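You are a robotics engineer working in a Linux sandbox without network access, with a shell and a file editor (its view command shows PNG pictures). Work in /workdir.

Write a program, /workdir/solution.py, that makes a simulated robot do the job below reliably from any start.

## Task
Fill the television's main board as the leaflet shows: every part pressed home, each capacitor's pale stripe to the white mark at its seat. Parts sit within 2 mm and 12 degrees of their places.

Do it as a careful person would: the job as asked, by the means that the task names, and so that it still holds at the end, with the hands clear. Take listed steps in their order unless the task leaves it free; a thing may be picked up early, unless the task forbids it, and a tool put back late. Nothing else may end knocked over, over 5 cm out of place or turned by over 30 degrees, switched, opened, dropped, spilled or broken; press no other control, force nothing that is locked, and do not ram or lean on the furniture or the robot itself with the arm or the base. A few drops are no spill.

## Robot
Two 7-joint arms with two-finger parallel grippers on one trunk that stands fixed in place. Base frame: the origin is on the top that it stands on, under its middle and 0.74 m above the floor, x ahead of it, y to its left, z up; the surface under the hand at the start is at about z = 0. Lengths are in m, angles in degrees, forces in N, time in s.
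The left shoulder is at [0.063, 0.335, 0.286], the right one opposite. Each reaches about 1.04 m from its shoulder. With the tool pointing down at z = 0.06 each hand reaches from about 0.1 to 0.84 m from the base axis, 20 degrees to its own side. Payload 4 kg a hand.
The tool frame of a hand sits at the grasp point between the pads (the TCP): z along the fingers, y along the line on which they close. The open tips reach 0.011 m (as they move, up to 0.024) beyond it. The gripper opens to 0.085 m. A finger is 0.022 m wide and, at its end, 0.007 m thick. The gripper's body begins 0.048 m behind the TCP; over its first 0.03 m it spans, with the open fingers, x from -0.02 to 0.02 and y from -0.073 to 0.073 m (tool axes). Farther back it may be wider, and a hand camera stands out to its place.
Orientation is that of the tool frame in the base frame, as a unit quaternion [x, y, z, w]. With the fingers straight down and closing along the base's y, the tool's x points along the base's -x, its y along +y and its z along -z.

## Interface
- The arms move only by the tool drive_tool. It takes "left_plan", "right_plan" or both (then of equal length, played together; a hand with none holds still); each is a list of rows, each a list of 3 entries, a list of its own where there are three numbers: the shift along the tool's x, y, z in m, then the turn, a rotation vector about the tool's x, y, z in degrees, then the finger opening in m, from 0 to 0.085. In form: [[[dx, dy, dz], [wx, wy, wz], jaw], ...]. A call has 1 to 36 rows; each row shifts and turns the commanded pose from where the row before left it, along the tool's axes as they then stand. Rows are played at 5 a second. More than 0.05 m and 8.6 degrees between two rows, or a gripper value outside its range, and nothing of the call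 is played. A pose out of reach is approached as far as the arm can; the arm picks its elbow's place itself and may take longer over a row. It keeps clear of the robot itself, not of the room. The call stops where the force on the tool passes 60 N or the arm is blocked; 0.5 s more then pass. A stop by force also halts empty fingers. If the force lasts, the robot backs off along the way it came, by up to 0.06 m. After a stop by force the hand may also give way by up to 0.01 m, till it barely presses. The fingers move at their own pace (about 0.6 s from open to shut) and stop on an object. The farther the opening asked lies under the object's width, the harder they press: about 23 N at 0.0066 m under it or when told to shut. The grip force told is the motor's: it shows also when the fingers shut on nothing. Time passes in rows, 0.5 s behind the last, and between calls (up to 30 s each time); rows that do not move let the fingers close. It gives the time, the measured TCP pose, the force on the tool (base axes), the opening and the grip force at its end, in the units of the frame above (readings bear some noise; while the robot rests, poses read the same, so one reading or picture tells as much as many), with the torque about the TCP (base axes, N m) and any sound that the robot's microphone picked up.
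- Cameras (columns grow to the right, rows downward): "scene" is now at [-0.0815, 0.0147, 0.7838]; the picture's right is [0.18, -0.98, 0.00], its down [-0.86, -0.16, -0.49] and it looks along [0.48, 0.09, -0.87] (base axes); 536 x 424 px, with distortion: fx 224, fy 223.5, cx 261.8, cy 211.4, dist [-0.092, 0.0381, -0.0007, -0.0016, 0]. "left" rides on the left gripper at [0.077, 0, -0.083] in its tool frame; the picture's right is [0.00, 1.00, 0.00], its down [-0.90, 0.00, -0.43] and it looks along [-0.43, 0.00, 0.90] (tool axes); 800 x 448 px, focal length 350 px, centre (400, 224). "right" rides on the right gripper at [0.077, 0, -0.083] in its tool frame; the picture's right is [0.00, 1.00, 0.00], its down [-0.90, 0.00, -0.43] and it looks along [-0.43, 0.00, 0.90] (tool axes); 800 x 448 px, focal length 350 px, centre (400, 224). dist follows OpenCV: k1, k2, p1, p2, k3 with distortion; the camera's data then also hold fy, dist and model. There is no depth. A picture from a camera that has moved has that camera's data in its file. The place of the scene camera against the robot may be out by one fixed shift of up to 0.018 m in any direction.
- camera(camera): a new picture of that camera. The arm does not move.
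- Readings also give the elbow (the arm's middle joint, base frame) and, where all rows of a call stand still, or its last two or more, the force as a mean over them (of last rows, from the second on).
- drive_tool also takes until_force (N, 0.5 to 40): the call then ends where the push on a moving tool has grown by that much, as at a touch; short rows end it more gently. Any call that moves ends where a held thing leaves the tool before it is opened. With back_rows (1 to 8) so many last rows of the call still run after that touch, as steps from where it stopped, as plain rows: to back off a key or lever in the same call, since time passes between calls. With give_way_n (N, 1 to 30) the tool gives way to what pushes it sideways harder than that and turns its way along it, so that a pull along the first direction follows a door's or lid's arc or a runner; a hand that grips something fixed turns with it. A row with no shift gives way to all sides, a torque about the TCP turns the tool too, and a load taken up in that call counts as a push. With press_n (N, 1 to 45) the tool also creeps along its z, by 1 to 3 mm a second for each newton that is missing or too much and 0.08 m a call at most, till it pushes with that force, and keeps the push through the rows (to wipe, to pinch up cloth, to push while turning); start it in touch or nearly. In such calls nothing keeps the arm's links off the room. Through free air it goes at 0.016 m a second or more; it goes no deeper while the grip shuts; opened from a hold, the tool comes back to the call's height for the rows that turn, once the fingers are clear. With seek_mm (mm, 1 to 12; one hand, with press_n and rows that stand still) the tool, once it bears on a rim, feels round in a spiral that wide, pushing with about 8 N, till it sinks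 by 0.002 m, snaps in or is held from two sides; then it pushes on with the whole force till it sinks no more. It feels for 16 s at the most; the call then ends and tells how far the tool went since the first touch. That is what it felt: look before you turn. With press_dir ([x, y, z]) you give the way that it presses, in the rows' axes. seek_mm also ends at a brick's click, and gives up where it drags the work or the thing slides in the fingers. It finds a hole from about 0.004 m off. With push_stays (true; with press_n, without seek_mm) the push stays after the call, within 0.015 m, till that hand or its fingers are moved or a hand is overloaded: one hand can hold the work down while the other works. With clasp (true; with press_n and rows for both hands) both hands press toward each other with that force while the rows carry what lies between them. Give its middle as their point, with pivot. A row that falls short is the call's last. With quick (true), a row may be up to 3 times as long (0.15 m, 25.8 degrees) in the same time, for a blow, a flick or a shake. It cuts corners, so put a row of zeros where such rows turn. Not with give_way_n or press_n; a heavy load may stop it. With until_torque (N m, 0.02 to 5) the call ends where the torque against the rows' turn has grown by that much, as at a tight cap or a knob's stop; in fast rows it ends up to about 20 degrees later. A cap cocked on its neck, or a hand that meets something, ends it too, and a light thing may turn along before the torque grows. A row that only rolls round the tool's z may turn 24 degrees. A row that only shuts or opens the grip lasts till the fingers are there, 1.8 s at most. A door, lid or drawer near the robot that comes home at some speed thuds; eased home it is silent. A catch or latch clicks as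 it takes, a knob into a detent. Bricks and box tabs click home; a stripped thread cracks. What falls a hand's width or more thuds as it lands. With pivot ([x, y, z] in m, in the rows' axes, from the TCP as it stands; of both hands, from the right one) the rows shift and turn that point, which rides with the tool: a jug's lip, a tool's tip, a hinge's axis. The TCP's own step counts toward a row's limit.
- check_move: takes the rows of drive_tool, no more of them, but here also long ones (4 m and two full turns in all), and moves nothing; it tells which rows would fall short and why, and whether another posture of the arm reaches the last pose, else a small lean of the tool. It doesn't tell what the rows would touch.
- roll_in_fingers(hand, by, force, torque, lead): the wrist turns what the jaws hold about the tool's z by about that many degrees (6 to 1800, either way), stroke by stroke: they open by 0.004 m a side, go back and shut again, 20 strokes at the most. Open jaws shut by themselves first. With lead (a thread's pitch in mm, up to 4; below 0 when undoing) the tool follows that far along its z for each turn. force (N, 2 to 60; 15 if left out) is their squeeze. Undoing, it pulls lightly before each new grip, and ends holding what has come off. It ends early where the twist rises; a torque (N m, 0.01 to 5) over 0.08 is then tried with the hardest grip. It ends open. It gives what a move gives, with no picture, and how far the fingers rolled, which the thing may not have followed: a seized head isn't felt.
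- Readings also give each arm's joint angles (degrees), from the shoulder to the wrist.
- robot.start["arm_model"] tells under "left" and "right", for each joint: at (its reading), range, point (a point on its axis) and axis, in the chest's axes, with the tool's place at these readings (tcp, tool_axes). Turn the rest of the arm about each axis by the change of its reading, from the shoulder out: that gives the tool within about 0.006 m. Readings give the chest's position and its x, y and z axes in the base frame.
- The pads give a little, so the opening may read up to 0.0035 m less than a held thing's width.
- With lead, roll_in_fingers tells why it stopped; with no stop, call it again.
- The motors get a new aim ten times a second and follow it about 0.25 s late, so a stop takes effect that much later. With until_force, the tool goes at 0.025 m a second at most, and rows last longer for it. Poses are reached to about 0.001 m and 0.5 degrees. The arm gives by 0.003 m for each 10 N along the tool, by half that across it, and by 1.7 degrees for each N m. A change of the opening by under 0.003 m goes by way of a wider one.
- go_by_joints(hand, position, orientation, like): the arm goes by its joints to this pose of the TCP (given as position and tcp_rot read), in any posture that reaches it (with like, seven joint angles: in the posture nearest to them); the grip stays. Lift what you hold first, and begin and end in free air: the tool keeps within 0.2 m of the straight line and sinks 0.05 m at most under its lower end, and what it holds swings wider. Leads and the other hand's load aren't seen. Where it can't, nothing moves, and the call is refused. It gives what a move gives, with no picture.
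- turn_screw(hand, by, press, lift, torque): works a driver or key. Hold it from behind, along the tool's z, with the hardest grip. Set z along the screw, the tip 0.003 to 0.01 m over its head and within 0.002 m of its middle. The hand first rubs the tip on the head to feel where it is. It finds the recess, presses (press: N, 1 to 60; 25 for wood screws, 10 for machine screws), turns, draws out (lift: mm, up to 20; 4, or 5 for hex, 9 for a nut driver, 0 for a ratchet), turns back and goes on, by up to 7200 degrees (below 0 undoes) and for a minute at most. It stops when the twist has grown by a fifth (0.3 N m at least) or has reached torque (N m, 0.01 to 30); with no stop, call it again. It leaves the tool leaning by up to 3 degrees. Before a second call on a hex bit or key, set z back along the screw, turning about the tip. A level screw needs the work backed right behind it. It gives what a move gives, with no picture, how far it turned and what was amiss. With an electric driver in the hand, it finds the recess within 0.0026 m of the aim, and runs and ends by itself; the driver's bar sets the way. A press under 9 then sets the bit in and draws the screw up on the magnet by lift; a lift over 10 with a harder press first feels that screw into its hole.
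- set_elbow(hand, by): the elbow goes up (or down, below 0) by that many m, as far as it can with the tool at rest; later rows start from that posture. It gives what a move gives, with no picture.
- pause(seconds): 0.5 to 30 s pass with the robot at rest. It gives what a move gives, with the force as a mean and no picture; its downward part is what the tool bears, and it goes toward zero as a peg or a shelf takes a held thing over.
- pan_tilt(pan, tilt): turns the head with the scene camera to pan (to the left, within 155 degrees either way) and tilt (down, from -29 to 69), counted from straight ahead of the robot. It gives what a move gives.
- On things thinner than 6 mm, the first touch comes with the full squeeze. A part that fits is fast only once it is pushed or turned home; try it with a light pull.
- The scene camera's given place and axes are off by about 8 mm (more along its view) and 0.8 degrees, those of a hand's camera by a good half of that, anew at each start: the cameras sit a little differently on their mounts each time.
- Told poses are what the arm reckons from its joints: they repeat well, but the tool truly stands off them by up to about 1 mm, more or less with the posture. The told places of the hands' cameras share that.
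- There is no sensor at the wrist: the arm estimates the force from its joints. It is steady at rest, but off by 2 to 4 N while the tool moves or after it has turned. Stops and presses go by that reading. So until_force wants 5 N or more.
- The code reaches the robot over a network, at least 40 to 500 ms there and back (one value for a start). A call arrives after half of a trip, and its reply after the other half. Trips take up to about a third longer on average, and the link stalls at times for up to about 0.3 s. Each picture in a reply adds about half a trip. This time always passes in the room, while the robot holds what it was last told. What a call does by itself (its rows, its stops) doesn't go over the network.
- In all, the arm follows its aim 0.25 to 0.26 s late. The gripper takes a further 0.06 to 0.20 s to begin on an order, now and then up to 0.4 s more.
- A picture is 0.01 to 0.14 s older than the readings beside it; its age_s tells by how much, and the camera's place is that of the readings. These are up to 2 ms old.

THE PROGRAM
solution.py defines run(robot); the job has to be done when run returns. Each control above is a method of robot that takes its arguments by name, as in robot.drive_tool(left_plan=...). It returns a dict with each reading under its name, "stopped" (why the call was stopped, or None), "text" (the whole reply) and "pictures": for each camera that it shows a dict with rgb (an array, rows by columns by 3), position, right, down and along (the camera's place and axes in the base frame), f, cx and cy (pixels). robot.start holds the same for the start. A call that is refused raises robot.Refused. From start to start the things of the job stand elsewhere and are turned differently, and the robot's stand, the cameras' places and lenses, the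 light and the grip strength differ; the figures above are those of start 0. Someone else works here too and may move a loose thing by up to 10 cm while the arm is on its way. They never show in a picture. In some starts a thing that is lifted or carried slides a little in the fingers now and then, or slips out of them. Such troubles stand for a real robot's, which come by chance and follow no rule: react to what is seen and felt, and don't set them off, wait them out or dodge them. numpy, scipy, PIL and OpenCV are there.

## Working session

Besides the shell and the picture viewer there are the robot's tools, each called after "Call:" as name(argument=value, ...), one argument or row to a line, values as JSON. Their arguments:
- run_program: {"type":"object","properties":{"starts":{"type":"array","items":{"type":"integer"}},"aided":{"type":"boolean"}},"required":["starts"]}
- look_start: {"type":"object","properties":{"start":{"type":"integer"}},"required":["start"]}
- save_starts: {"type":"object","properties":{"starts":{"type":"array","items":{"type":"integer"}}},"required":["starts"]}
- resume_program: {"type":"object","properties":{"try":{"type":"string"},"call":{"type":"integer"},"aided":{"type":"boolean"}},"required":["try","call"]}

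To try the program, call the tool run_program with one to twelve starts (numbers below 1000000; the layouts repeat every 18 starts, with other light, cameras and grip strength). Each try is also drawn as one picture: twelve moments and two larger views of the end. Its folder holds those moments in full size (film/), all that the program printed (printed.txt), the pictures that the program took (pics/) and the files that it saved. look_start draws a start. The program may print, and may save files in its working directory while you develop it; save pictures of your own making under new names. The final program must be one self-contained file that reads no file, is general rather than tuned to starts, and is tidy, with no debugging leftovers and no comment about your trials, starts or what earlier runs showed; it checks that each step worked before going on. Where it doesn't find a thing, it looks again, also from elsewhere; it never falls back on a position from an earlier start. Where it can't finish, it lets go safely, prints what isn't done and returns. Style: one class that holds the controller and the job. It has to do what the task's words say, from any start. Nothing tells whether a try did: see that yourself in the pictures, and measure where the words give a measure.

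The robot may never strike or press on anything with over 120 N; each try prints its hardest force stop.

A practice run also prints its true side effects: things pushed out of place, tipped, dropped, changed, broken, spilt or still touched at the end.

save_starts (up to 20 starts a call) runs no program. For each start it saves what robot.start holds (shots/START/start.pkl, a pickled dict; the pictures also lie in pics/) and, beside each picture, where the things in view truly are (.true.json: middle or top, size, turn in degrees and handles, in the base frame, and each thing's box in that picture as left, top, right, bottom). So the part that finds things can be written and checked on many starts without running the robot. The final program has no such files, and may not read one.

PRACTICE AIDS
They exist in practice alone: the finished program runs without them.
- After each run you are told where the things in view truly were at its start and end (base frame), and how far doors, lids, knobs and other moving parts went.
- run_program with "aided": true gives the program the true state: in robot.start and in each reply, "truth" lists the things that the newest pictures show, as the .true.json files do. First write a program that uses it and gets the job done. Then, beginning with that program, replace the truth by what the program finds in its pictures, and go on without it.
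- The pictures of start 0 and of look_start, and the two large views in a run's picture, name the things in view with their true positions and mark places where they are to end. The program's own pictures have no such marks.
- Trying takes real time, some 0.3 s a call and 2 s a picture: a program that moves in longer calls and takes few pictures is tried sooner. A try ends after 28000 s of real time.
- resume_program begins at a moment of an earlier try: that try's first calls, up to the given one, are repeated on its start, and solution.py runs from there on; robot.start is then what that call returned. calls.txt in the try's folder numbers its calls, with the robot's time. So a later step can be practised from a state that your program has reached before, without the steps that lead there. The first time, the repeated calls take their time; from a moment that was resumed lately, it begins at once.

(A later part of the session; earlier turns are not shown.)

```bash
        height, here = self.safe_height(), self.aim["left"]
        way = [at_height(here, height)] * int(here[2, 3] < height - 3)
        if here[2, 3] < height - 15 and jaw is not None:
            self.move(way.pop())
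        if not self.move(*way, at_height(goal, max(height, goal[2, 3])), jaw=jaw, rest=1):
            raise RuntimeError("the arm was stopped on its way")

    def raise_elbow(self):
        """Brings the left elbow back up where turns of the hand have swung it out."""
        if abs(self.reading["left_joint angles"][2]) > 35:
            self.reading = self.robot.set_elbow(hand="left", by=0.2)
            self.aim["left"] = self.tool()

    def park_right_hand(self):
        if self.helping:
            self.move(drawn_back(self.tool("right"), 60), hand="right")
        self.move(at_height(self.tool("right"), PARKED[2, 3]), PARKED, hand="right")
        self.helping = False

    def get_ready(self):
        """Brings the left arm, high over the table, into the posture in which it works."""
        self.move(at_height(self.tool(), READY[2, 3]))
        self.reading = self.robot.go_by_joints(hand="left", position=(READY[:3, 3] / 1000).tolist(), like=READY_POSTURE,
                                               orientation=Rotation.from_matrix(READY[:3, :3]).as_quat().tolist())
        self.aim["left"] = self.tool()

    # ------------------------------------------------------------ looking

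    def view_of(self, reply, hand):
        picture = reply["pictures"][hand]
        axes = np.transpose([picture[name] for name in ("right", "down", "along")])
        rgb, told = np.float32(picture["rgb"]), pose(np.multiply(picture["position"], 1000), turn_of(axes))
        tool = told @ inv(MOUNT)
        return Record(rgb=rgb, tone=tone_of(rgb), told=told, camera=told @ self.mount_error, tool=tool, focal=picture["f"],
                      centre=np.array([picture["cx"], picture["cy"]]) - 0.5, fingers=[(tool, finger_solids(self.opening(hand)))])

    def look(self):
        """A new view from the left hand. The camera's told place is the standard to which the arm's readings are brought."""
        view = self.view_of(self.robot.camera(camera="left"), "left")
        self.reading_error["left"] += np.clip((self.tool() - view.tool)[:3, 3], -1.5, 1.5) / 3
        return view

    def look_at(self, target, distance, heading, jaw=85):
        self.travel(viewpoint(target, distance, heading), None if self.held else jaw)
        return self.look()

    def look_round(self, target, turns):
        """Close views of the target from as many of these sides as the arm reaches."""
        views = []
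        for turn in turns:
            with suppress(RuntimeError):
                views.append(self.look_at(target, 220, easy_heading(target) + turn, jaw=60))
        self.raise_elbow()
        return views

    def place_of(self, part):
        if part is self.held:
            return self.tool() @ self.hold
        return self.board @ part.seat if part.state == "seated" else part.place

    def things(self, but=None):
        """The poses and solids of all that is known to stand on the table or to be held over it."""
        parts = [part for part in self.parts if part is not but and part.place is not None and part.state != "lost"]
        return [(self.board, BOARD), *[(stand, STAND) for stand in self.stands.values()],
                *[(self.place_of(part), part.kind.body) for part in parts],
                *[(self.tool("right"), hand_solids(self.opening("right")))] * self.helping]

    # ------------------------------------------------------------ finding the board

    def spot_board(self, views):
        """Finds the empty board roughly, in these views or else by looking round the table."""
        for spot in [None, *LOOKOUTS]:
            if spot:
                self.move(viewpoint((*spot, 0), 380, -180), jaw=85, rest=1)
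                views = [self.look()]
            sightings = [one for one in map(sight_empty_board, views) if one]
            if sightings:
                board = max(sightings, key=lambda one: len(one.holes)).board
                self.board = level(*board[:2, 3], BOARD_HEIGHT, yaw_of(board))
                return
        raise RuntimeError("the main board is not to be seen")

    def study_board(self):
        """Looks at the empty board from four sides, to learn its pose, its print and how the camera sits on the hand."""
        sightings = []
        for distance, heading, lean in [(240, 65, 0), (220, 0, 25), (210, -45, -8), (220, -115, 10)] * 3:
            self.travel(viewpoint(self.board[:3, 3], distance, yaw_of(self.board) + heading, lean), 85)
            sighting = sight_empty_board(self.look())
            if not sighting or len(sighting.holes) < 12:
                self.spot_board([])
                continue
            sightings = [*sightings[-3:], sighting]
            self.board = level(*sighting.board[:2, 3], BOARD_HEIGHT, yaw_of(sighting.board))
            if len(sightings) == 4 and (solved := solve_mount(sightings)):
                (self.mount_error, self.board), self.printed = solved, learn_print(sightings)
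                return self.read_marks(sightings)
        raise RuntimeError("the views of the main board do not agree")

    def read_marks(self, sightings):
        """Turns each capacitor's seat so that the stripe comes to the white mark."""
        for part in self.parts:
            if part.kind.lines:
                sunk = raised(part.seat, -part.kind.height)
                LOG("mark", [round(float(pale_side(one.view, part.kind, one.board @ sunk)), 2) for one in sightings])  #DEV
                if np.median([pale_side(one.view, part.kind, one.board @ sunk) for one in sightings]) < -0.2:
                    part.seat = part.seat @ level(0, 0, 0, 180)

    def see_board(self, view, reach=6, turns=(0,)):
        """Updates the board's pose from the view. Tells whether the view shows it."""
        before = self.board
        self.board = search_print(view, self.printed, before, reach, turns)
        board = fit_print(view, self.printed, self.board, self.things())
        self.board = before if board is None else board
        return board is not None

    def find_board(self):
        """Finds the board anew, from high enough to see it wherever it may have been pushed."""
        for distance, heading in ((330, -90), (330, 0), (420, -45)):
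            view = self.look_at(self.board[:3, 3], distance, yaw_of(self.board) + heading)
            if self.see_board(view, 140, range(-40, 41)):
                return view
        raise RuntimeError("the main board is not to be seen")

    # ------------------------------------------------------------ finding the parts

    def see_stand(self, view, square, numbers):
        """Tells which of the stands the square is, by the parts in it, and notes where these are."""
        fits = []
        for number, turn in product(numbers, range(0, 360, 90)):
            members = [part for part in self.parts if part.stand == number and part.state == "in its stand"]
            shape = assembly(STAND, [(part.cell, part.kind) for part in members])
            stand, quality = fit_shape([view], shape, square @ level(0, 0, 0, turn), (4, 4, 0, 0, 0, 2))
            shift = inv(self.stands.get(number, stand)) @ stand
            if norm(shift[:3, 3]) < 150 and abs(yaw_of(shift)) < 45:
                fits.append((quality, stand, number, members))
        quality, stand, number, members = max(fits, key=lambda fit: fit[0], default=(0, None, None, None))
        LOG("stand", [round(float(fit[0]), 2) for fit in fits], fits and stand[:3, 3])  #DEV
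        if quality < 0.3 or (number not in self.stands and quality < 1.2 * np.median([fit[0] for fit in fits])):
            return None
        self.stands[number] = stand
        self.sort_cards(view, stand, [part for part in members if part.kind.hue is not None])
        for part in members:
            part.place = stand @ pose(part.cell)
            part.top = top_of(view, part.kind, part.place)
        return number

    @staticmethod
    def sort_cards(view, stand, cards):
        """Gives each card the slot in which its colour is seen."""
        slots = [(card.cell, np.median(top_of(view, card.kind, stand @ pose(card.cell)), 0) @ [0, 1, 1j]) for card in cards]
        hues = np.exp(-1j * np.radians([card.kind.hue for card in cards]))
        LOG("cards", np.angle([slot[1] for slot in slots], deg=True), np.abs([slot[1] for slot in slots]))  #DEV
        for card, (cell, _) in zip(cards, max(permutations(slots), key=lambda order: np.real(hues @ [slot[1] for slot in order]))):
            card.cell = cell

    def find_stands(self, numbers):
        """Looks for these stands from above the board, then from places round it."""
        missing, z = set(numbers), self.board[2, 3] - BOARD_HEIGHT + STAND_HEIGHT
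        for x, y in ((0, 0), (-260, 0), (180, 0), (0, -150), (-260, -200), (0, 100)):
            view = self.look_at(apply(self.board, (x, y, 0)), 440, yaw_of(self.board) - 90, jaw=0)
            for square in wooden_squares(view, z, [(self.board, BOARD)])[:3]:
                missing.discard(self.see_stand(view, square, missing))
                if not missing:
                    return
        raise RuntimeError("a stand with parts is not to be seen")

    def see_part(self, part, view, reach):
        """The part's pose within reach of where it is thought to be, or None if the view does not show it there."""
        place = self.place_of(part)
        about = level(*apply(place, part.kind.middle), yaw_of(place))
        found, quality = fit_shape([view], part.kind, place, reach, self.things(part), about)
        LOG("see", part.kind.name, (inv(place) @ found)[:3, 3], turn_of(inv(place) @ found), quality)  #DEV
        return found if quality > 0.4 else None

    def see_load(self, view, along, up):
        """Updates how the part sits in the fingers; it may have slid this far along the pads and this far up or down."""
        place = view.tool @ self.hold
        about = place @ level(0, 0, 0, np.degrees(np.arctan2(-self.hold[1, 0], self.hold[1, 1])))
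        found, quality = fit_shape([view], self.held.kind, place, (along, 1, up, 0, 0, 14 * bool(self.held.kind.lines)), about=about)
        LOG("load", (inv(about) @ found @ inv(place) @ about)[:3, 3], turn_of(inv(place) @ found), quality)  #DEV
        self.hold = inv(view.tool) @ found

    def overlook(self):
        """A view of the whole work, always from the same place."""
        if self.overviews:
            self.travel(self.overviews[0].tool, jaw=0)
        else:
            self.travel(viewpoint(self.board[:3, 3], 440, yaw_of(self.board) - 90), jaw=0)
        self.raise_elbow()
        return self.look()

    def search(self, part):
        """Finds a part that fell or was moved, by looking closely wherever the table has changed."""
        now, shape, last = self.overlook(), part.kind, part.place[:3, 3] * (1, 1, 0) + (0, 0, 20)
        if not self.see_board(now):
            self.find_board()
        emptied = [(self.stands[one.stand] @ pose(one.cell), one.kind.body) for one in self.parts if one.state != "in its stand"]
        spots = [*changes(self.overviews[-1], now, emptied)[:3], last, *changes(self.overviews[0], now, emptied + self.things())[:3]]
        for spot in spots:
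            eye, spread = now.camera[:3, 3], grid(10 + shape.height / 4, 10 + shape.height / 4, 2).reshape(-1, 3)
            middles = np.concatenate([eye + (spot - eye) * (z - eye[2]) / (spot - eye)[2] + spread for z in range(4, 72, 3)])
            if self.recognise(part, self.look_round(spot, (-110, -40, 40, 110)), middles):
                part.state = "lying loose"
                return
        raise RuntimeError("it is nowhere to be seen")

    def recognise(self, part, views, middles):
        """Takes the part's pose from the views, with its middle near one of these points. Tells whether they show it."""
        place, quality = fit_tumbled(views, part.kind, middles, self.things(part)) if len(views) > 1 else (None, 0)
        LOG("tumbled", part.kind.name, quality, quality and apply(place, part.kind.middle), quality and place[2, :3])  #DEV
        if quality > 0.46:
            part.place = right_way_round(views, part.kind, place, part.top, self.things(part)) if place[2, 2] > 0.6 else place
        return quality > 0.46

    # ------------------------------------------------------------ handling one part

    def choose_grip(self, part):
        """The best grip that the arm reaches and that has room for the hand, and the opening with which to come down."""
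        things, home = self.things(part), unit(SHOULDERS["left"] - part.place[:2, 3])
        refused = []
        for grip in chain(upright_grips(part.kind), loose_grips(part.kind, part.place, home)):
            goal = part.place @ grip.tool
            if goal[2, 2] > -0.72 or any(norm(turn_of(inv(other) @ goal)) < 5 for other in refused):
                continue
            roomy = (jaw for jaw in np.minimum(grip.width + np.array([16, 10, 6]), 85)
                     if all(clearance(apply(goal, cloud(hand_solids(gap), 6)), things).min() > 0.8 for gap in (grip.width, jaw)))
            if jaw := next(roomy, None):
                if self.in_reach([at_height(drawn_back(goal, 40), self.safe_height() + 30), goal], jaw):
                    LOG("grip", grip.upright, grip.width, jaw, grip.foot, grip.bearing, coordinates(goal))  #DEV
                    return grip, jaw
                refused.append(goal)
        raise RuntimeError("the hand cannot get at it")

    def pick(self, part):
        """Looks at the part from close above and closes the fingers on it."""
        grip, jaw = self.choose_grip(part)
        self.travel(drawn_back(part.place @ grip.tool, 40), jaw)
        view = self.look()
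        place = self.see_part(part, view, (5, 5, 0, 0, 0, 5))
        if place is None:
            self.note_missing(part)
            raise RuntimeError("it is not where it was")
        part.place, goal = place, place @ grip.tool
        if part.kind.lines and grip.upright and pale_side(view, part.kind, place) < -0.3:
            part.place = place @ level(0, 0, 0, 180)
            raise RuntimeError("its stripe is on the other side")
        LOG("pale", part.kind.lines and pale_side(view, part.kind, place))  #DEV
        if part.state == "in its stand":
            part.top = top_of(view, part.kind, place)
        came_down = self.feel(drawn_back(goal, 40), goal) or norm((self.tool() - goal)[:3, 3]) < 2.5
        if came_down:
            self.move(jaw=0, rest=1)
        if not came_down or abs(self.opening() - grip.width) > 2.5:
            self.move(jaw=jaw, rest=1)
            self.move(drawn_back(self.tool(), 40), pace=10)
            part.state = "lost" if part.state == "lying loose" else part.state
            raise RuntimeError("the fingers did not close on it" if came_down else "the fingers met something on their way down")
        self.held, self.grip, self.hold, part.state = part, grip, inv(grip.tool), "in the hand"
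        self.hold[::2, 3] = apply(inv(self.tool()), place[:3, 3])[::2]

    def note_missing(self, part):
        """A part that is not in its place has either moved with its stand or is lost."""
        before = part.place
        if part.state == "in its stand":
            self.find_stands([part.stand])
        if norm((part.place - before)[:3, 3]) < 3 and not self.helping:
            part.state = "lost"

    def let_go(self, state):
        part, part.place = self.held, self.place_of(self.held)
        self.held, part.state = None, state
        self.move(jaw=self.opening() + 8, rest=1)

    def put_down(self, part):
        """Stands an upright part back in its stand; lays any other as flat as it can where there is most room."""
        if self.grip.upright:
            goal = self.stands[part.stand] @ pose(part.cell) @ inv(self.hold)
        else:
            tops = [(stand, STAND) for stand in self.stands.values()] + [(self.board, BOARD)]
            spots = np.concatenate([apply(place, grid(*solids[0].high[:2] - 45, 8)).reshape(-1, 3) for place, solids in tops])
            spot = spots[np.argmax(clearance(spots + (0, 0, 55), self.things(part)) - norm(spots - HANDOVER[:3, 3], axis=-1) / 50)]
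            leans = [level(0, 0, 0, easy_heading(spot)) @ DOWN @ pose(turn=(0, lean, 0)) for lean in range(-40, 41, 5)]
            tool = min(leans, key=lambda lean: abs((lean @ self.hold)[2, 2]))
            points = apply(tool @ self.hold, cloud(part.kind.solids, 3))
            goal = pose(spot - (*points[:, :2].mean(0), points[:, 2].min())) @ tool
        self.travel(goal)
        self.feel(raised(goal, -2), force=6)
        self.let_go("lost")
        self.move(drawn_back(self.tool(), 40), pace=10)

    def hand_over(self, part):
        """Has the right hand take the part by its foot and hold it upright for the left one."""
        self.travel(HANDOVER)
        self.raise_elbow()
        grip = foot_grip(part.kind, self.grip)
        goal = self.place_of(part) @ grip.tool
        self.helping = True
        self.move(raised(drawn_back(goal, 130), 60), drawn_back(goal, 60), jaw=grip.width + 16, hand="right")
        if not self.feel(goal, hand="right"):
            raise RuntimeError("the right hand met something on its way to it")
        self.move(jaw=0, rest=1, hand="right")
        if abs(self.opening("right") - grip.width) > 4.5:
            self.move(jaw=grip.width + 16, rest=1, hand="right")
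            raise RuntimeError("the right hand did not close on it")
        self.let_go("in the right hand")
        self.move(raised(self.tool(), 25), pace=8)
        self.move(raised(self.tool(), 90))
        self.offer(part, inv(grip.tool), 0)
        middle = apply(part.place, part.kind.middle)
        if not self.recognise(part, self.look_round(middle, (-70, 10, 90)), middle + cloud([block(12, 12, 12)], 2)):
            part.state = "lost"
            raise RuntimeError("it is not to be seen in the right hand")
        twist = wrap(yaw_of(part.place) + 90 * part.kind.across - 90 - easy_heading(middle))
        if abs(twist) > 145:
            self.offer(part, inv(self.tool("right")) @ part.place, -25 * np.sign(twist))

    def offer(self, part, hold, turn):
        """Holds the right hand level, with its camera below, turned by this much about the vertical."""
        self.move(level(*HANDOVER[:3, 3], coordinates(HANDOVER)[3] - 90 + turn) @ pose(turn=(0, 90, 0)), hand="right", rest=1)
        part.place = self.tool("right") @ hold

    def take_over(self):
        """Has the right hand let go of the part and return to its place."""
        self.move(jaw=self.opening("right") + 14, rest=1, hand="right")
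        self.park_right_hand()

    def press(self, force, **options):
        """Presses the load straight down. Tells whether it has been heard to snap in."""
        self.move(rest=5, press_n=force, press_dir=(-self.tool()[2, :3]).tolist(), **options)
        LOG("press", force, (inv(self.board @ self.held.seat) @ self.place_of(self.held))[:3, 3])  #DEV
        return self.snapped

    def holds_fast(self, part):
        """Tries a part that stands in its seat with a light pull."""
        in_seat = norm((self.place_of(part) - self.board @ part.seat)[:3, 3]) < 5
        return in_seat and not self.feel(raised(self.tool(), 25), force=10)

    def insert(self, part):
        """Carries the part to its seat and presses it till it snaps in."""
        for attempt in range(5):
            if self.holds_fast(part):
                return
            self.travel(self.board @ part.seat @ inv(self.hold))
            view = self.look()
            self.see_load(view, 0, 10)
            if not self.see_board(view):
                self.find_board()
                continue
            goal, pins, self.snapped = self.board @ part.seat @ inv(self.hold), part.kind.pins, False
            if not self.feel(raised(goal, 45), raised(goal, pins + 6)):
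                continue
            self.feel(raised(goal, pins + 4), raised(goal, -2), pace=2.5, force=6)
            if self.snapped or self.press(15):
                return
            in_holes = (self.tool() - goal)[2, 3] < pins - 0.5
            if in_holes and (self.press(26) or self.press(34)) or attempt and self.press(24, seek_mm=attempt + 2):
                return
        self.grip.upright = False
        raise RuntimeError("it does not go into its seat")

    def release(self, part):
        """Lets go of the part and makes sure that it sits all the way down in its seat."""
        self.let_go("seated")
        self.travel(self.tool())
        view = self.look()
        if not self.see_board(view):
            view = self.find_board()
        place = self.see_part(part, view, (0, 0, 8, 0, 0, 0))
        if place is None or (place - self.place_of(part))[2, 3] > 1.8:
            part.state = "lost"
            raise RuntimeError("it does not seem to sit in its seat")

    def install(self, part):
        """Brings the part into its seat from wherever it is, and starts again from there after a setback."""
        self.overviews[1:] = [self.overlook()]
        for _ in range(10):
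            try:
                if self.helping and part.state != "in the right hand":
                    self.take_over()
                if part.state == "lost":
                    self.search(part)
                if not self.held:
                    self.pick(part)
                if self.helping:
                    self.take_over()
                if self.grip.upright:
                    self.insert(part)
                    self.press(25)
                    return self.release(part)
                if leaves_foot_free(self.grip, part.kind):
                    self.hand_over(part)
                else:
                    self.put_down(part)
            except self.setbacks as setback:
                print(f"{part.kind.name}: {setback}")
        self.empty_hands()

    def empty_hands(self):
        if self.helping:
            self.park_right_hand()
        if self.held:
            self.put_down(self.held)

    def run(self):
        try:
            self.park_right_hand()
            self.get_ready()
            self.spot_board([self.view_of(self.robot.start, hand) for hand in SHOULDERS])
            self.study_board()
            self.find_stands({part.stand for part in self.parts})
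            for part in self.parts:
                self.install(part)
            self.overlook()
        except self.setbacks as setback:
            print(f"Stopped: {setback}")
        undone = [f"{part.kind.name} ({part.state})" for part in self.parts if part.state != "seated"]
        print("Not done: " + ", ".join(undone) if undone else "All parts are pressed home.")


def run(robot):
    BoardFiller(robot).run()
E
python3 - <<'E'
p='/workdir/src/a_geom.py';s=open(p).read()
s=s.replace("from itertools import islice, product","from contextlib import suppress\nfrom itertools import chain, islice, permutations, product")
open(p,'w').write(s)
p='/workdir/src/d_parts.py';s=open(p).read()
s=s.replace("def pale_side(views,","def pale_side(view,").replace('''    tones = [sample(view.tone, project(view, apply(place, rim)).reshape(2, -1, 2))[..., 0].mean(1) for view in views]
    return np.median(np.dot(tones, (1, -1)))''','''    return sample(view.tone, project(view, apply(place, rim)).reshape(2, -1, 2))[..., 0].mean(1) @ (1, -1)''')
s=s.replace("for solid in member.solids])","for solid in member.body])")
open(p,'w').write(s)
p='/workdir/src/e_plan.py';s=open(p).read()
s=s.replace("    return sorted(grips, key","    yield from sorted(grips, key")
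open(p,'w').write(s)
p='/workdir/dev/data.py';s=open(p).read()
s=s.replace("told=BoardFiller.told_pose(p)","told=pose(np.multiply(p['position'],1000),turn_of(np.transpose([p[n] for n in ('right','down','along')])))")
s=s.replace("if not hasattr(j,'reading_error'): j.reading_error=np.zeros(3)","if not hasattr(j,'helping'): j.helping=False;j.reading_error=dict(left=getattr(j,'reading_error',np.zeros(3)),right=np.zeros(3))")
open(p,'w').write(s)
p='/workdir/dev/tail.py';s=open(p).read()
s=s.replace("'printed', 'views')","'printed', 'overviews', 'setbacks')")
a=s.index('def SURVEY');b=s.index('class Spy');s=s[:a]+s[b:]
s=s.replace("""                LOG('#%d' % s.n, r['t']""","""                h = 'right' if 'right_plan' in k else 'left'
                LOG('#%d' % s.n, r['t']""").replace("r['left_position']","r[h + '_position']").replace("r['left_contact_force']","r[h + '_contact_force']").replace("r['left_width']","r[h + '_width']").replace("r['left_grip_force']","r[h + '_grip_force']").replace("r['left_joint angles']","r[h + '_joint angles']")
s=s.replace("l[:260 if 'seek_mm' in k else 110]","l[:300].replace('the force on the tool changed by as much as was asked','touch').split('; the commanded')[0]")
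s=s.replace(", [p.kind.name + ' ' + p.state for p in job.parts if p.state != 'seated'])",")")
open(p,'w').write(s)
E
cat > tmp/t47.py <<'E'
exec(open('/workdir/dev/data.py').read())
D=drops();res={**pickle.load(open('/workdir/tmp/res45_0.pkl','rb')),**pickle.load(open('/workdir/tmp/res45_1.pkl','rb'))}
BoardFiller.in_reach=lambda *a:True
for K in (FUSE,COIL,RELAY,DELAY,SHORT,TALL,RED,SINK,TUNER,LINE): G=list(upright_grips(K));print(K.name,len(G),'%.1f %.1f'%(G[0].width,G[0].foot),end='; ')
print()
for i,d in enumerate(D):
    P,q=res[i]
    if q<.46: continue
    j=d.after.job;part=j.parts[d.k];top=top_of(d.seen,d.kind,part.place);part.place=P;t=time.time();L=[]
    LOG=lambda *a:L.append(a[1:])
    if P[2,2]>.6: part.place=right_way_round(d.close,d.kind,P,top,j.things());L[-1]=(L[-1][0][:4],'yaw',round(wrap(yaw_of(part.place)-yaw_of(j.board))))
    try:
        g,jaw=j.choose_grip(part);f=leaves_foot_free(g,d.kind) and not g.upright and foot_grip(d.kind,g)
        print(i,d.kind.name[:9],'%.0fs'%(time.time()-t),*(L[0] if P[2,2]>.6 else ''),'up' if g.upright else 'w %.1f jaw %.0f foot %.1f bear %d'%(g.width,jaw,g.foot,g.bearing),np.round(L[-1][-1][3:]),f and 'vise w %.1f top %.1f'%(f.width,f.tool[2,3]+11) or '',flush=True)
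    except RuntimeError as e: print(i,d.kind.name,e,'%.0fs'%(time.time()-t))
E
python3 tmp/t47.py
```

```text
fuse carrier 11 11.0 3.0; coil can 15 13.9 5.0; relay 15 15.9 5.0; delay line 15 8.9 7.0; short capacitor 15 21.8 7.8; tall capacitor 15 24.6 17.8; red signal card 15 11.9 27.0; heat sink 15 34.0 25.0; tuner can 15 15.9 17.0; line transformer 15 33.6 25.0; 
0 coil can 1s w 13.9 jaw 30 foot 10.9 bear 20 [-46.   1.  -1.] vise w 13.9 top 6.7
1 delay lin 1s w 36.7 jaw 53 foot 14.0 bear 16 [-42.  -0.   0.] vise w 8.9 top 8.7
2 yellow si 3s [0.84 0.19 0.75 0.21] yaw 0 up [136.   4.   3.] 
3 green sig 1s w 47.6 jaw 64 foot 15.0 bear 57 [-134.    0.    0.] vise w 5.5 top 9.0
4 heat sink 5s [0.78 0.32 0.42 0.22] yaw -8 up [127.   0.   0.] 
5 fuse carr 2s [0.76 0.15 0.76 0.15] yaw 179 up [-49.   1.  -3.] 
6 relay 2s [0.74 0.5  0.83 0.45] yaw -2 up [-141.    0.   -1.] 
7 short cap 1s w 21.8 jaw 32 foot 14.1 bear 54 [-46.  -0.  -0.] vise w 21.8 top 8.8
8 red signa 3s [0.85 0.24 0.79 0.3 ] yaw 0 up [132.   0.  -0.] 
9 tall capa 1s w 24.6 jaw 41 foot 14.2 bear 66 [-59.  -0.   0.] vise w 24.6 top 8.8
10 line tran 1s w 33.6 jaw 44 foot 20.7 bear 220 [-25.  -0.   0.] vise w 60.8 top 9.0
11 fuse carr 2s [0.75 0.15 0.76 0.15] yaw 0 up [132.   0.  -2.] 
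12 relay 2s [0.76 0.42 0.85 0.48] yaw -6 up [-144.   -0.    1.] 
13 short cap 1s w 21.8 jaw 38 foot 14.5 bear 45 [-144.    9.  -12.] vise w 21.8 top 9.0
15 tall capa 1s w 24.6 jaw 41 foot 14.1 bear 66 [-46.  -0.  -0.] vise w 24.6 top 8.8
17 fuse carr 2s [0.8  0.15 0.81 0.16] yaw 0 up [134.  -2.   2.] 
18 coil can 2s [0.85 0.86 0.85 0.86] yaw -2 up [133.   1.   1.] 
19 short cap 2s [0.8  0.79 0.79 0.83] yaw 1 up [-135.    2.   -1.] 
20 blue sign 8s w 48.0 jaw 64 foot -18.9 bear 40 [45.  0.  1.] 
21 tall capa 2s [0.76 0.82 0.75 0.76] yaw -1 up [-137.    0.   -1.] 
22 tuner can 4s [0.75 0.18 0.43 0.38] yaw 0 w 57.9 jaw 74 foot 16.3 bear 94 [-45.  -1.   1.] vise w 15.9 top 9.0
23 fuse carr 2s [0.73 0.16 0.74 0.15] yaw -1 up [131.   3.   1.] 
24 coil can 0s w 13.9 jaw 30 foot 11.7 bear 40 [-52.  -1.   1.] vise w 13.9 top 7.2
25 short capacitor the hand cannot get at it 53s
26 blue sign 2s w 47.6 jaw 64 foot 22.1 bear 47 [18. -0. -0.] vise w 5.5 top 9.0
27 tall capa 2s [0.83 0.72 0.72 0.71] yaw -1 up [-139.    1.   -1.] 
28 fuse carr 0s w 27.2 jaw 43 foot 6.4 bear 8 [-24.   0.  -0.] vise w 11.0 top 4.0
29 coil can 0s w 13.9 jaw 30 foot 11.6 bear 40 [-37.  -0.   0.] vise w 13.9 top 7.2
30 short cap 0s w 21.8 jaw 38 foot 14.5 bear 54 [-45.  -0.  -0.] vise w 21.8 top 9.0
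31 blue sign 6s w 47.6 jaw 64 foot 25.1 bear 30 [47. -0. -0.] vise w 5.5 top 9.0
32 fuse carr 0s w 27.2 jaw 43 foot 7.6 bear 12 [-141.    1.    1.] vise w 11.0 top 4.5
33 relay 3s w 15.9 jaw 32 foot 11.8 bear 12 [-111.    0.    0.] vise w 20.8 top 7.3
34 short cap 2s [0.84 0.74 0.75 0.75] yaw -1 up [-140.    3.    1.] 
35 red signa 8s [0.87 0.22 0.82 0.23] yaw 0 w 47.6 jaw 64 foot 14.5 bear 102 [41. -0. -0.] vise w 5.5 top 9.0
36 tall capa 2s [0.82 0.71 0.72 0.71] yaw -1 up [-139.    0.   -1.] 
37 line tran 4s [0.66 0.25 0.29 0.29] yaw -1 up [-139.   15.    3.] 
```

```bash
cd /workdir && wc -l src/*.py dev/*.py && cat build.sh && cat src/a_geom.py src/b_model.py
```

```text
   73 src/a_geom.py
   67 src/b_model.py
  134 src/c_board.py
  227 src/d_parts.py
  143 src/e_plan.py
  541 src/f_job.py
   63 dev/ba.py
   45 dev/base.py
   74 dev/data.py
   97 dev/exp1.py
   22 dev/exp_drop.py
   20 dev/geo.py
    9 dev/mont.py
   14 dev/shotmont.py
   20 dev/stats.py
   40 dev/tail.py
 1589 total
#!/bin/sh
cd /workdir
if [ "$1" = final ]; then cat src/*.py | grep -v '#DEV$' > solution.py; else cat src/*.py dev/tail.py $2 > solution.py; fi
python3 -c "import ast;ast.parse(open('solution.py').read())" && wc -l solution.py
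"""Fills the television's main board in the order of the leaflet.

Lengths are in millimetres and angles in degrees; a pose is a 4 x 4 matrix.
"""
from contextlib import suppress
from itertools import chain, islice, permutations, product
from types import SimpleNamespace as Record

import cv2
import numpy as np
from numpy.lib.stride_tricks import sliding_window_view
from numpy.linalg import inv, norm
from scipy.optimize import least_squares
from scipy.spatial.distance import cdist
from scipy.spatial.transform import Rotation


# ---------------------------------------------------------------- poses and pictures

def pose(shift=(0, 0, 0), turn=(0, 0, 0)):
    """The pose with this origin and this rotation vector."""
    matrix = np.eye(4)
    matrix[:3, :3] = cv2.Rodrigues(np.radians(np.asarray(turn, float)))[0]
    matrix[:3, 3] = shift
    return matrix


def level(x, y, z, yaw=0.0):
    return pose((x, y, z), (0, 0, yaw))


def yaw_of(matrix):
    return np.degrees(np.arctan2(matrix[1, 0], matrix[0, 0]))


def turn_of(matrix):
    return Rotation.from_matrix(matrix[:3, :3]).as_rotvec(degrees=True)


def wrap(angle, period=360):
    return (angle + period / 2) % period - period / 2


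def apply(matrix, points):
    return np.asarray(points, float) @ matrix[:3, :3].T + matrix[:3, 3]


def project(view, points, camera=None):
    """The pixels at which the view shows these points."""
    seen = apply(inv(view.camera if camera is None else camera), points)
    return seen[..., :2] / np.maximum(seen[..., 2:], 1.0) * view.focal + view.centre


def sample(image, pixels):
    pixels = pixels.astype(np.float32)
    return cv2.remap(image, pixels[..., 0], pixels[..., 1], cv2.INTER_LINEAR, borderMode=cv2.BORDER_REPLICATE)


def in_frame(view, pixels, margin=3):
    size = np.array(view.rgb.shape[1::-1])
    return ((pixels >= margin) & (pixels < size - 1 - margin)).all(-1)


def grid(half_x, half_y, step):
    """Points of the plane z = 0 round the origin; rows go along y, columns along x."""
    x, y = (np.arange(-round(half / step), round(half / step) + 1) * step for half in (half_x, half_y))
    x, y = np.meshgrid(x, y)
    return np.stack([x, y, 0 * x], -1)


def peak_offset(before, peak, after):
    return 0.5 * (before - after) / np.minimum(before + after - 2 * peak, -1e-9)



# ---------------------------------------------------------------- the things of the job

def block(x, y, z, fillet=0.0, drum=False):
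    """A box or an upright drum; x, y and z are spans, or lengths that are centred on the origin."""
    low, high = np.array([(-span / 2, span / 2) if np.isscalar(span) else span for span in (x, y, z)], float).T
    return Record(low=low, high=high, fillet=fillet, drum=drum)


def drum(diameter, z, fillet=0.0, at=(0, 0)):
    return block(*[(c - diameter / 2, c + diameter / 2) for c in at], z, fillet, drum=True)


def kind(name, body, holes, across, tips, pin=(1.6, 1.6, 6), lines=(), hue=None):
    """A kind of part. Its origin is the middle of the face that it sits on, and its axes are the board's.

    It has a pin for each of the holes. The fingers close on the first solid of its body along the axis `across`,
    with their tips at the height `tips`.
    """
    pins = [block((x - pin[0] / 2, x + pin[0] / 2), (y - pin[1] / 2, y + pin[1] / 2), (-pin[2], 0)) for x, y in holes]
    height = max(solid.high[2] for solid in body)
    return Record(name=name, body=body, solids=body + pins, holes=holes, across=across, tips=tips, pins=pin[2], lines=lines, hue=hue,
                  height=height, middle=np.array([0, 0, height / 2]), size=body[0].high - body[0].low)


def capacitor(name, diameter, height):
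    stripe = [(180 + side * 35, diameter / 2, (2, height - 2)) for side in (-1, 1)]
    body = [drum(diameter, (0, height), 1.5), drum(0.62 * diameter, (height, height + 0.2))]
    return kind(name, body, [(-5, 0), (5, 0)], 1, height - 22, lines=stripe)


def card(colour, hue):
    body = [block(11.9, 47.6, (28.7, 43.7), 1.2), block(1.6, 47, (1.5, 28.7)), block(5.5, 48, (0, 1.5))]
    return kind(colour + " signal card", body, [(0, 0)], 0, 27, pin=(1.6, 40, 8), hue=hue)


FUSE = kind("fuse carrier", [block(11, 27.2, (0, 12.6), 0.8), block(5, 20, (12, 17), 2)], [(0, -8), (0, 8)], 0, 3, (1.6, 5, 6))
COIL = kind("coil can", [block(13.9, 13.9, (0, 21), 0.5), drum(5.4, (21.6, 21.8))], [(-4, 0), (4, 0)], 0, 5)
RELAY = kind("relay", [block(20.8, 15.9, (0, 21.9), 0.8)], [(-7, -4), (-7, 4), (7, 0)], 1, 5)
DELAY = kind("delay line", [block(36.7, 8.9, (0, 27.4), 0.8)], [(-14, 0), (14, 0)], 1, 7)
SHORT, TALL = capacitor("short capacitor", 21.8, 29.8), capacitor("tall capacitor", 24.6, 39.8)
YELLOW, BLUE, RED, GREEN = card("yellow", 80), card("blue", -110), card("red", 30), card("green", 160)
FINS = [block((x - 0.8, x + 0.8), (0, 13.2), (0, 44.2)) for x in 8.1 * np.r_[-2:3]]
SINK = kind("heat sink", [block(34, (-3, 0), (0, 44.2)), block(15.6, (-7.8, -3), (7, 27), 0.5), *FINS],
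            [(-14, -1.5), (14, -1.5), (0, 8)], 0, 25)
TUNER = kind("tuner can", [block(57.9, 15.9, (0, 39), 0.5), drum(9.3, (39, 50.6), 0.5, (-19, 0))],
             [(-25, 0), (12, 0), (25, 0)], 1, 17)
LINE = kind("line transformer", [block(39.6, 33.6, (0, 49.2), 4.0), block((-29.8, -19.8), 9.8, (2, 48.7), 0.5),
                                 block((19.8, 31), 21.8, (5, 41.7), 1.0), drum(13.3, (55.7, 63.4), 1.5, (-9.4, 4.4))],
            [(-14, -9), (-14, 9), (13, 0)], 1, 25)

# In the leaflet's order: the kind, its seat on the board, its stand, and the column and row of the holes cut for it there.
LEAFLET = [(FUSE, (78, -61, 0), 1, (-1, -1)), (FUSE, (113, -61, 0), 1, (1, 0)),
           (COIL, (-36, -8, 0), 0, (0, 0)), (COIL, (0, -8, 0), 0, (1, -1)),
           (RELAY, (-47, -61, 0), 1, (0, -1)), (DELAY, (-100, -61, 0), 0, (-1, -1)),
           (SHORT, (-3, -59, 0), 1, (-1, 0)), (SHORT, (39, -59, 0), 1, (1, -1)),
           (YELLOW, (-112, 55, 10.3), 0, (1, 1)), (BLUE, (-78, 55, 10.3), 0, (-1, 0)),
           (RED, (-44, 55, 10.3), 0, (0, 1)), (GREEN, (-10, 55, 10.3), 0, (1, 0)),
           (TALL, (52, -7, 0), 1, (0, 0)), (TALL, (100, -7, 0), 1, (-1, 1)),
           (SINK, (34, 57, 0), 0, (-1, 1)), (TUNER, (-96, -8, 0), 0, (0, -1)),
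           (LINE, (97, 57, 0), 1, (1, 1))]
HOLES = [(np.add(seat, (x, y, 0.0)), 1.6 * (shape is FUSE)) for shape, seat, *_ in LEAFLET for x, y in shape.holes if not seat[2]]
BOARD_HEIGHT, STAND_HEIGHT, STAND_PITCH = 19.0, 12.5, np.array([66, 68])
BOARD = [block(294, 192, (-BOARD_HEIGHT, -0.2)), *[block((x - 5, x + 5), (29.5, 80.5), (0, 10)) for x in (-112, -78, -44, -10)]]
STAND = [block(206, 206, (-STAND_HEIGHT, -0.2))]
PRINT_STEP = 0.5
```

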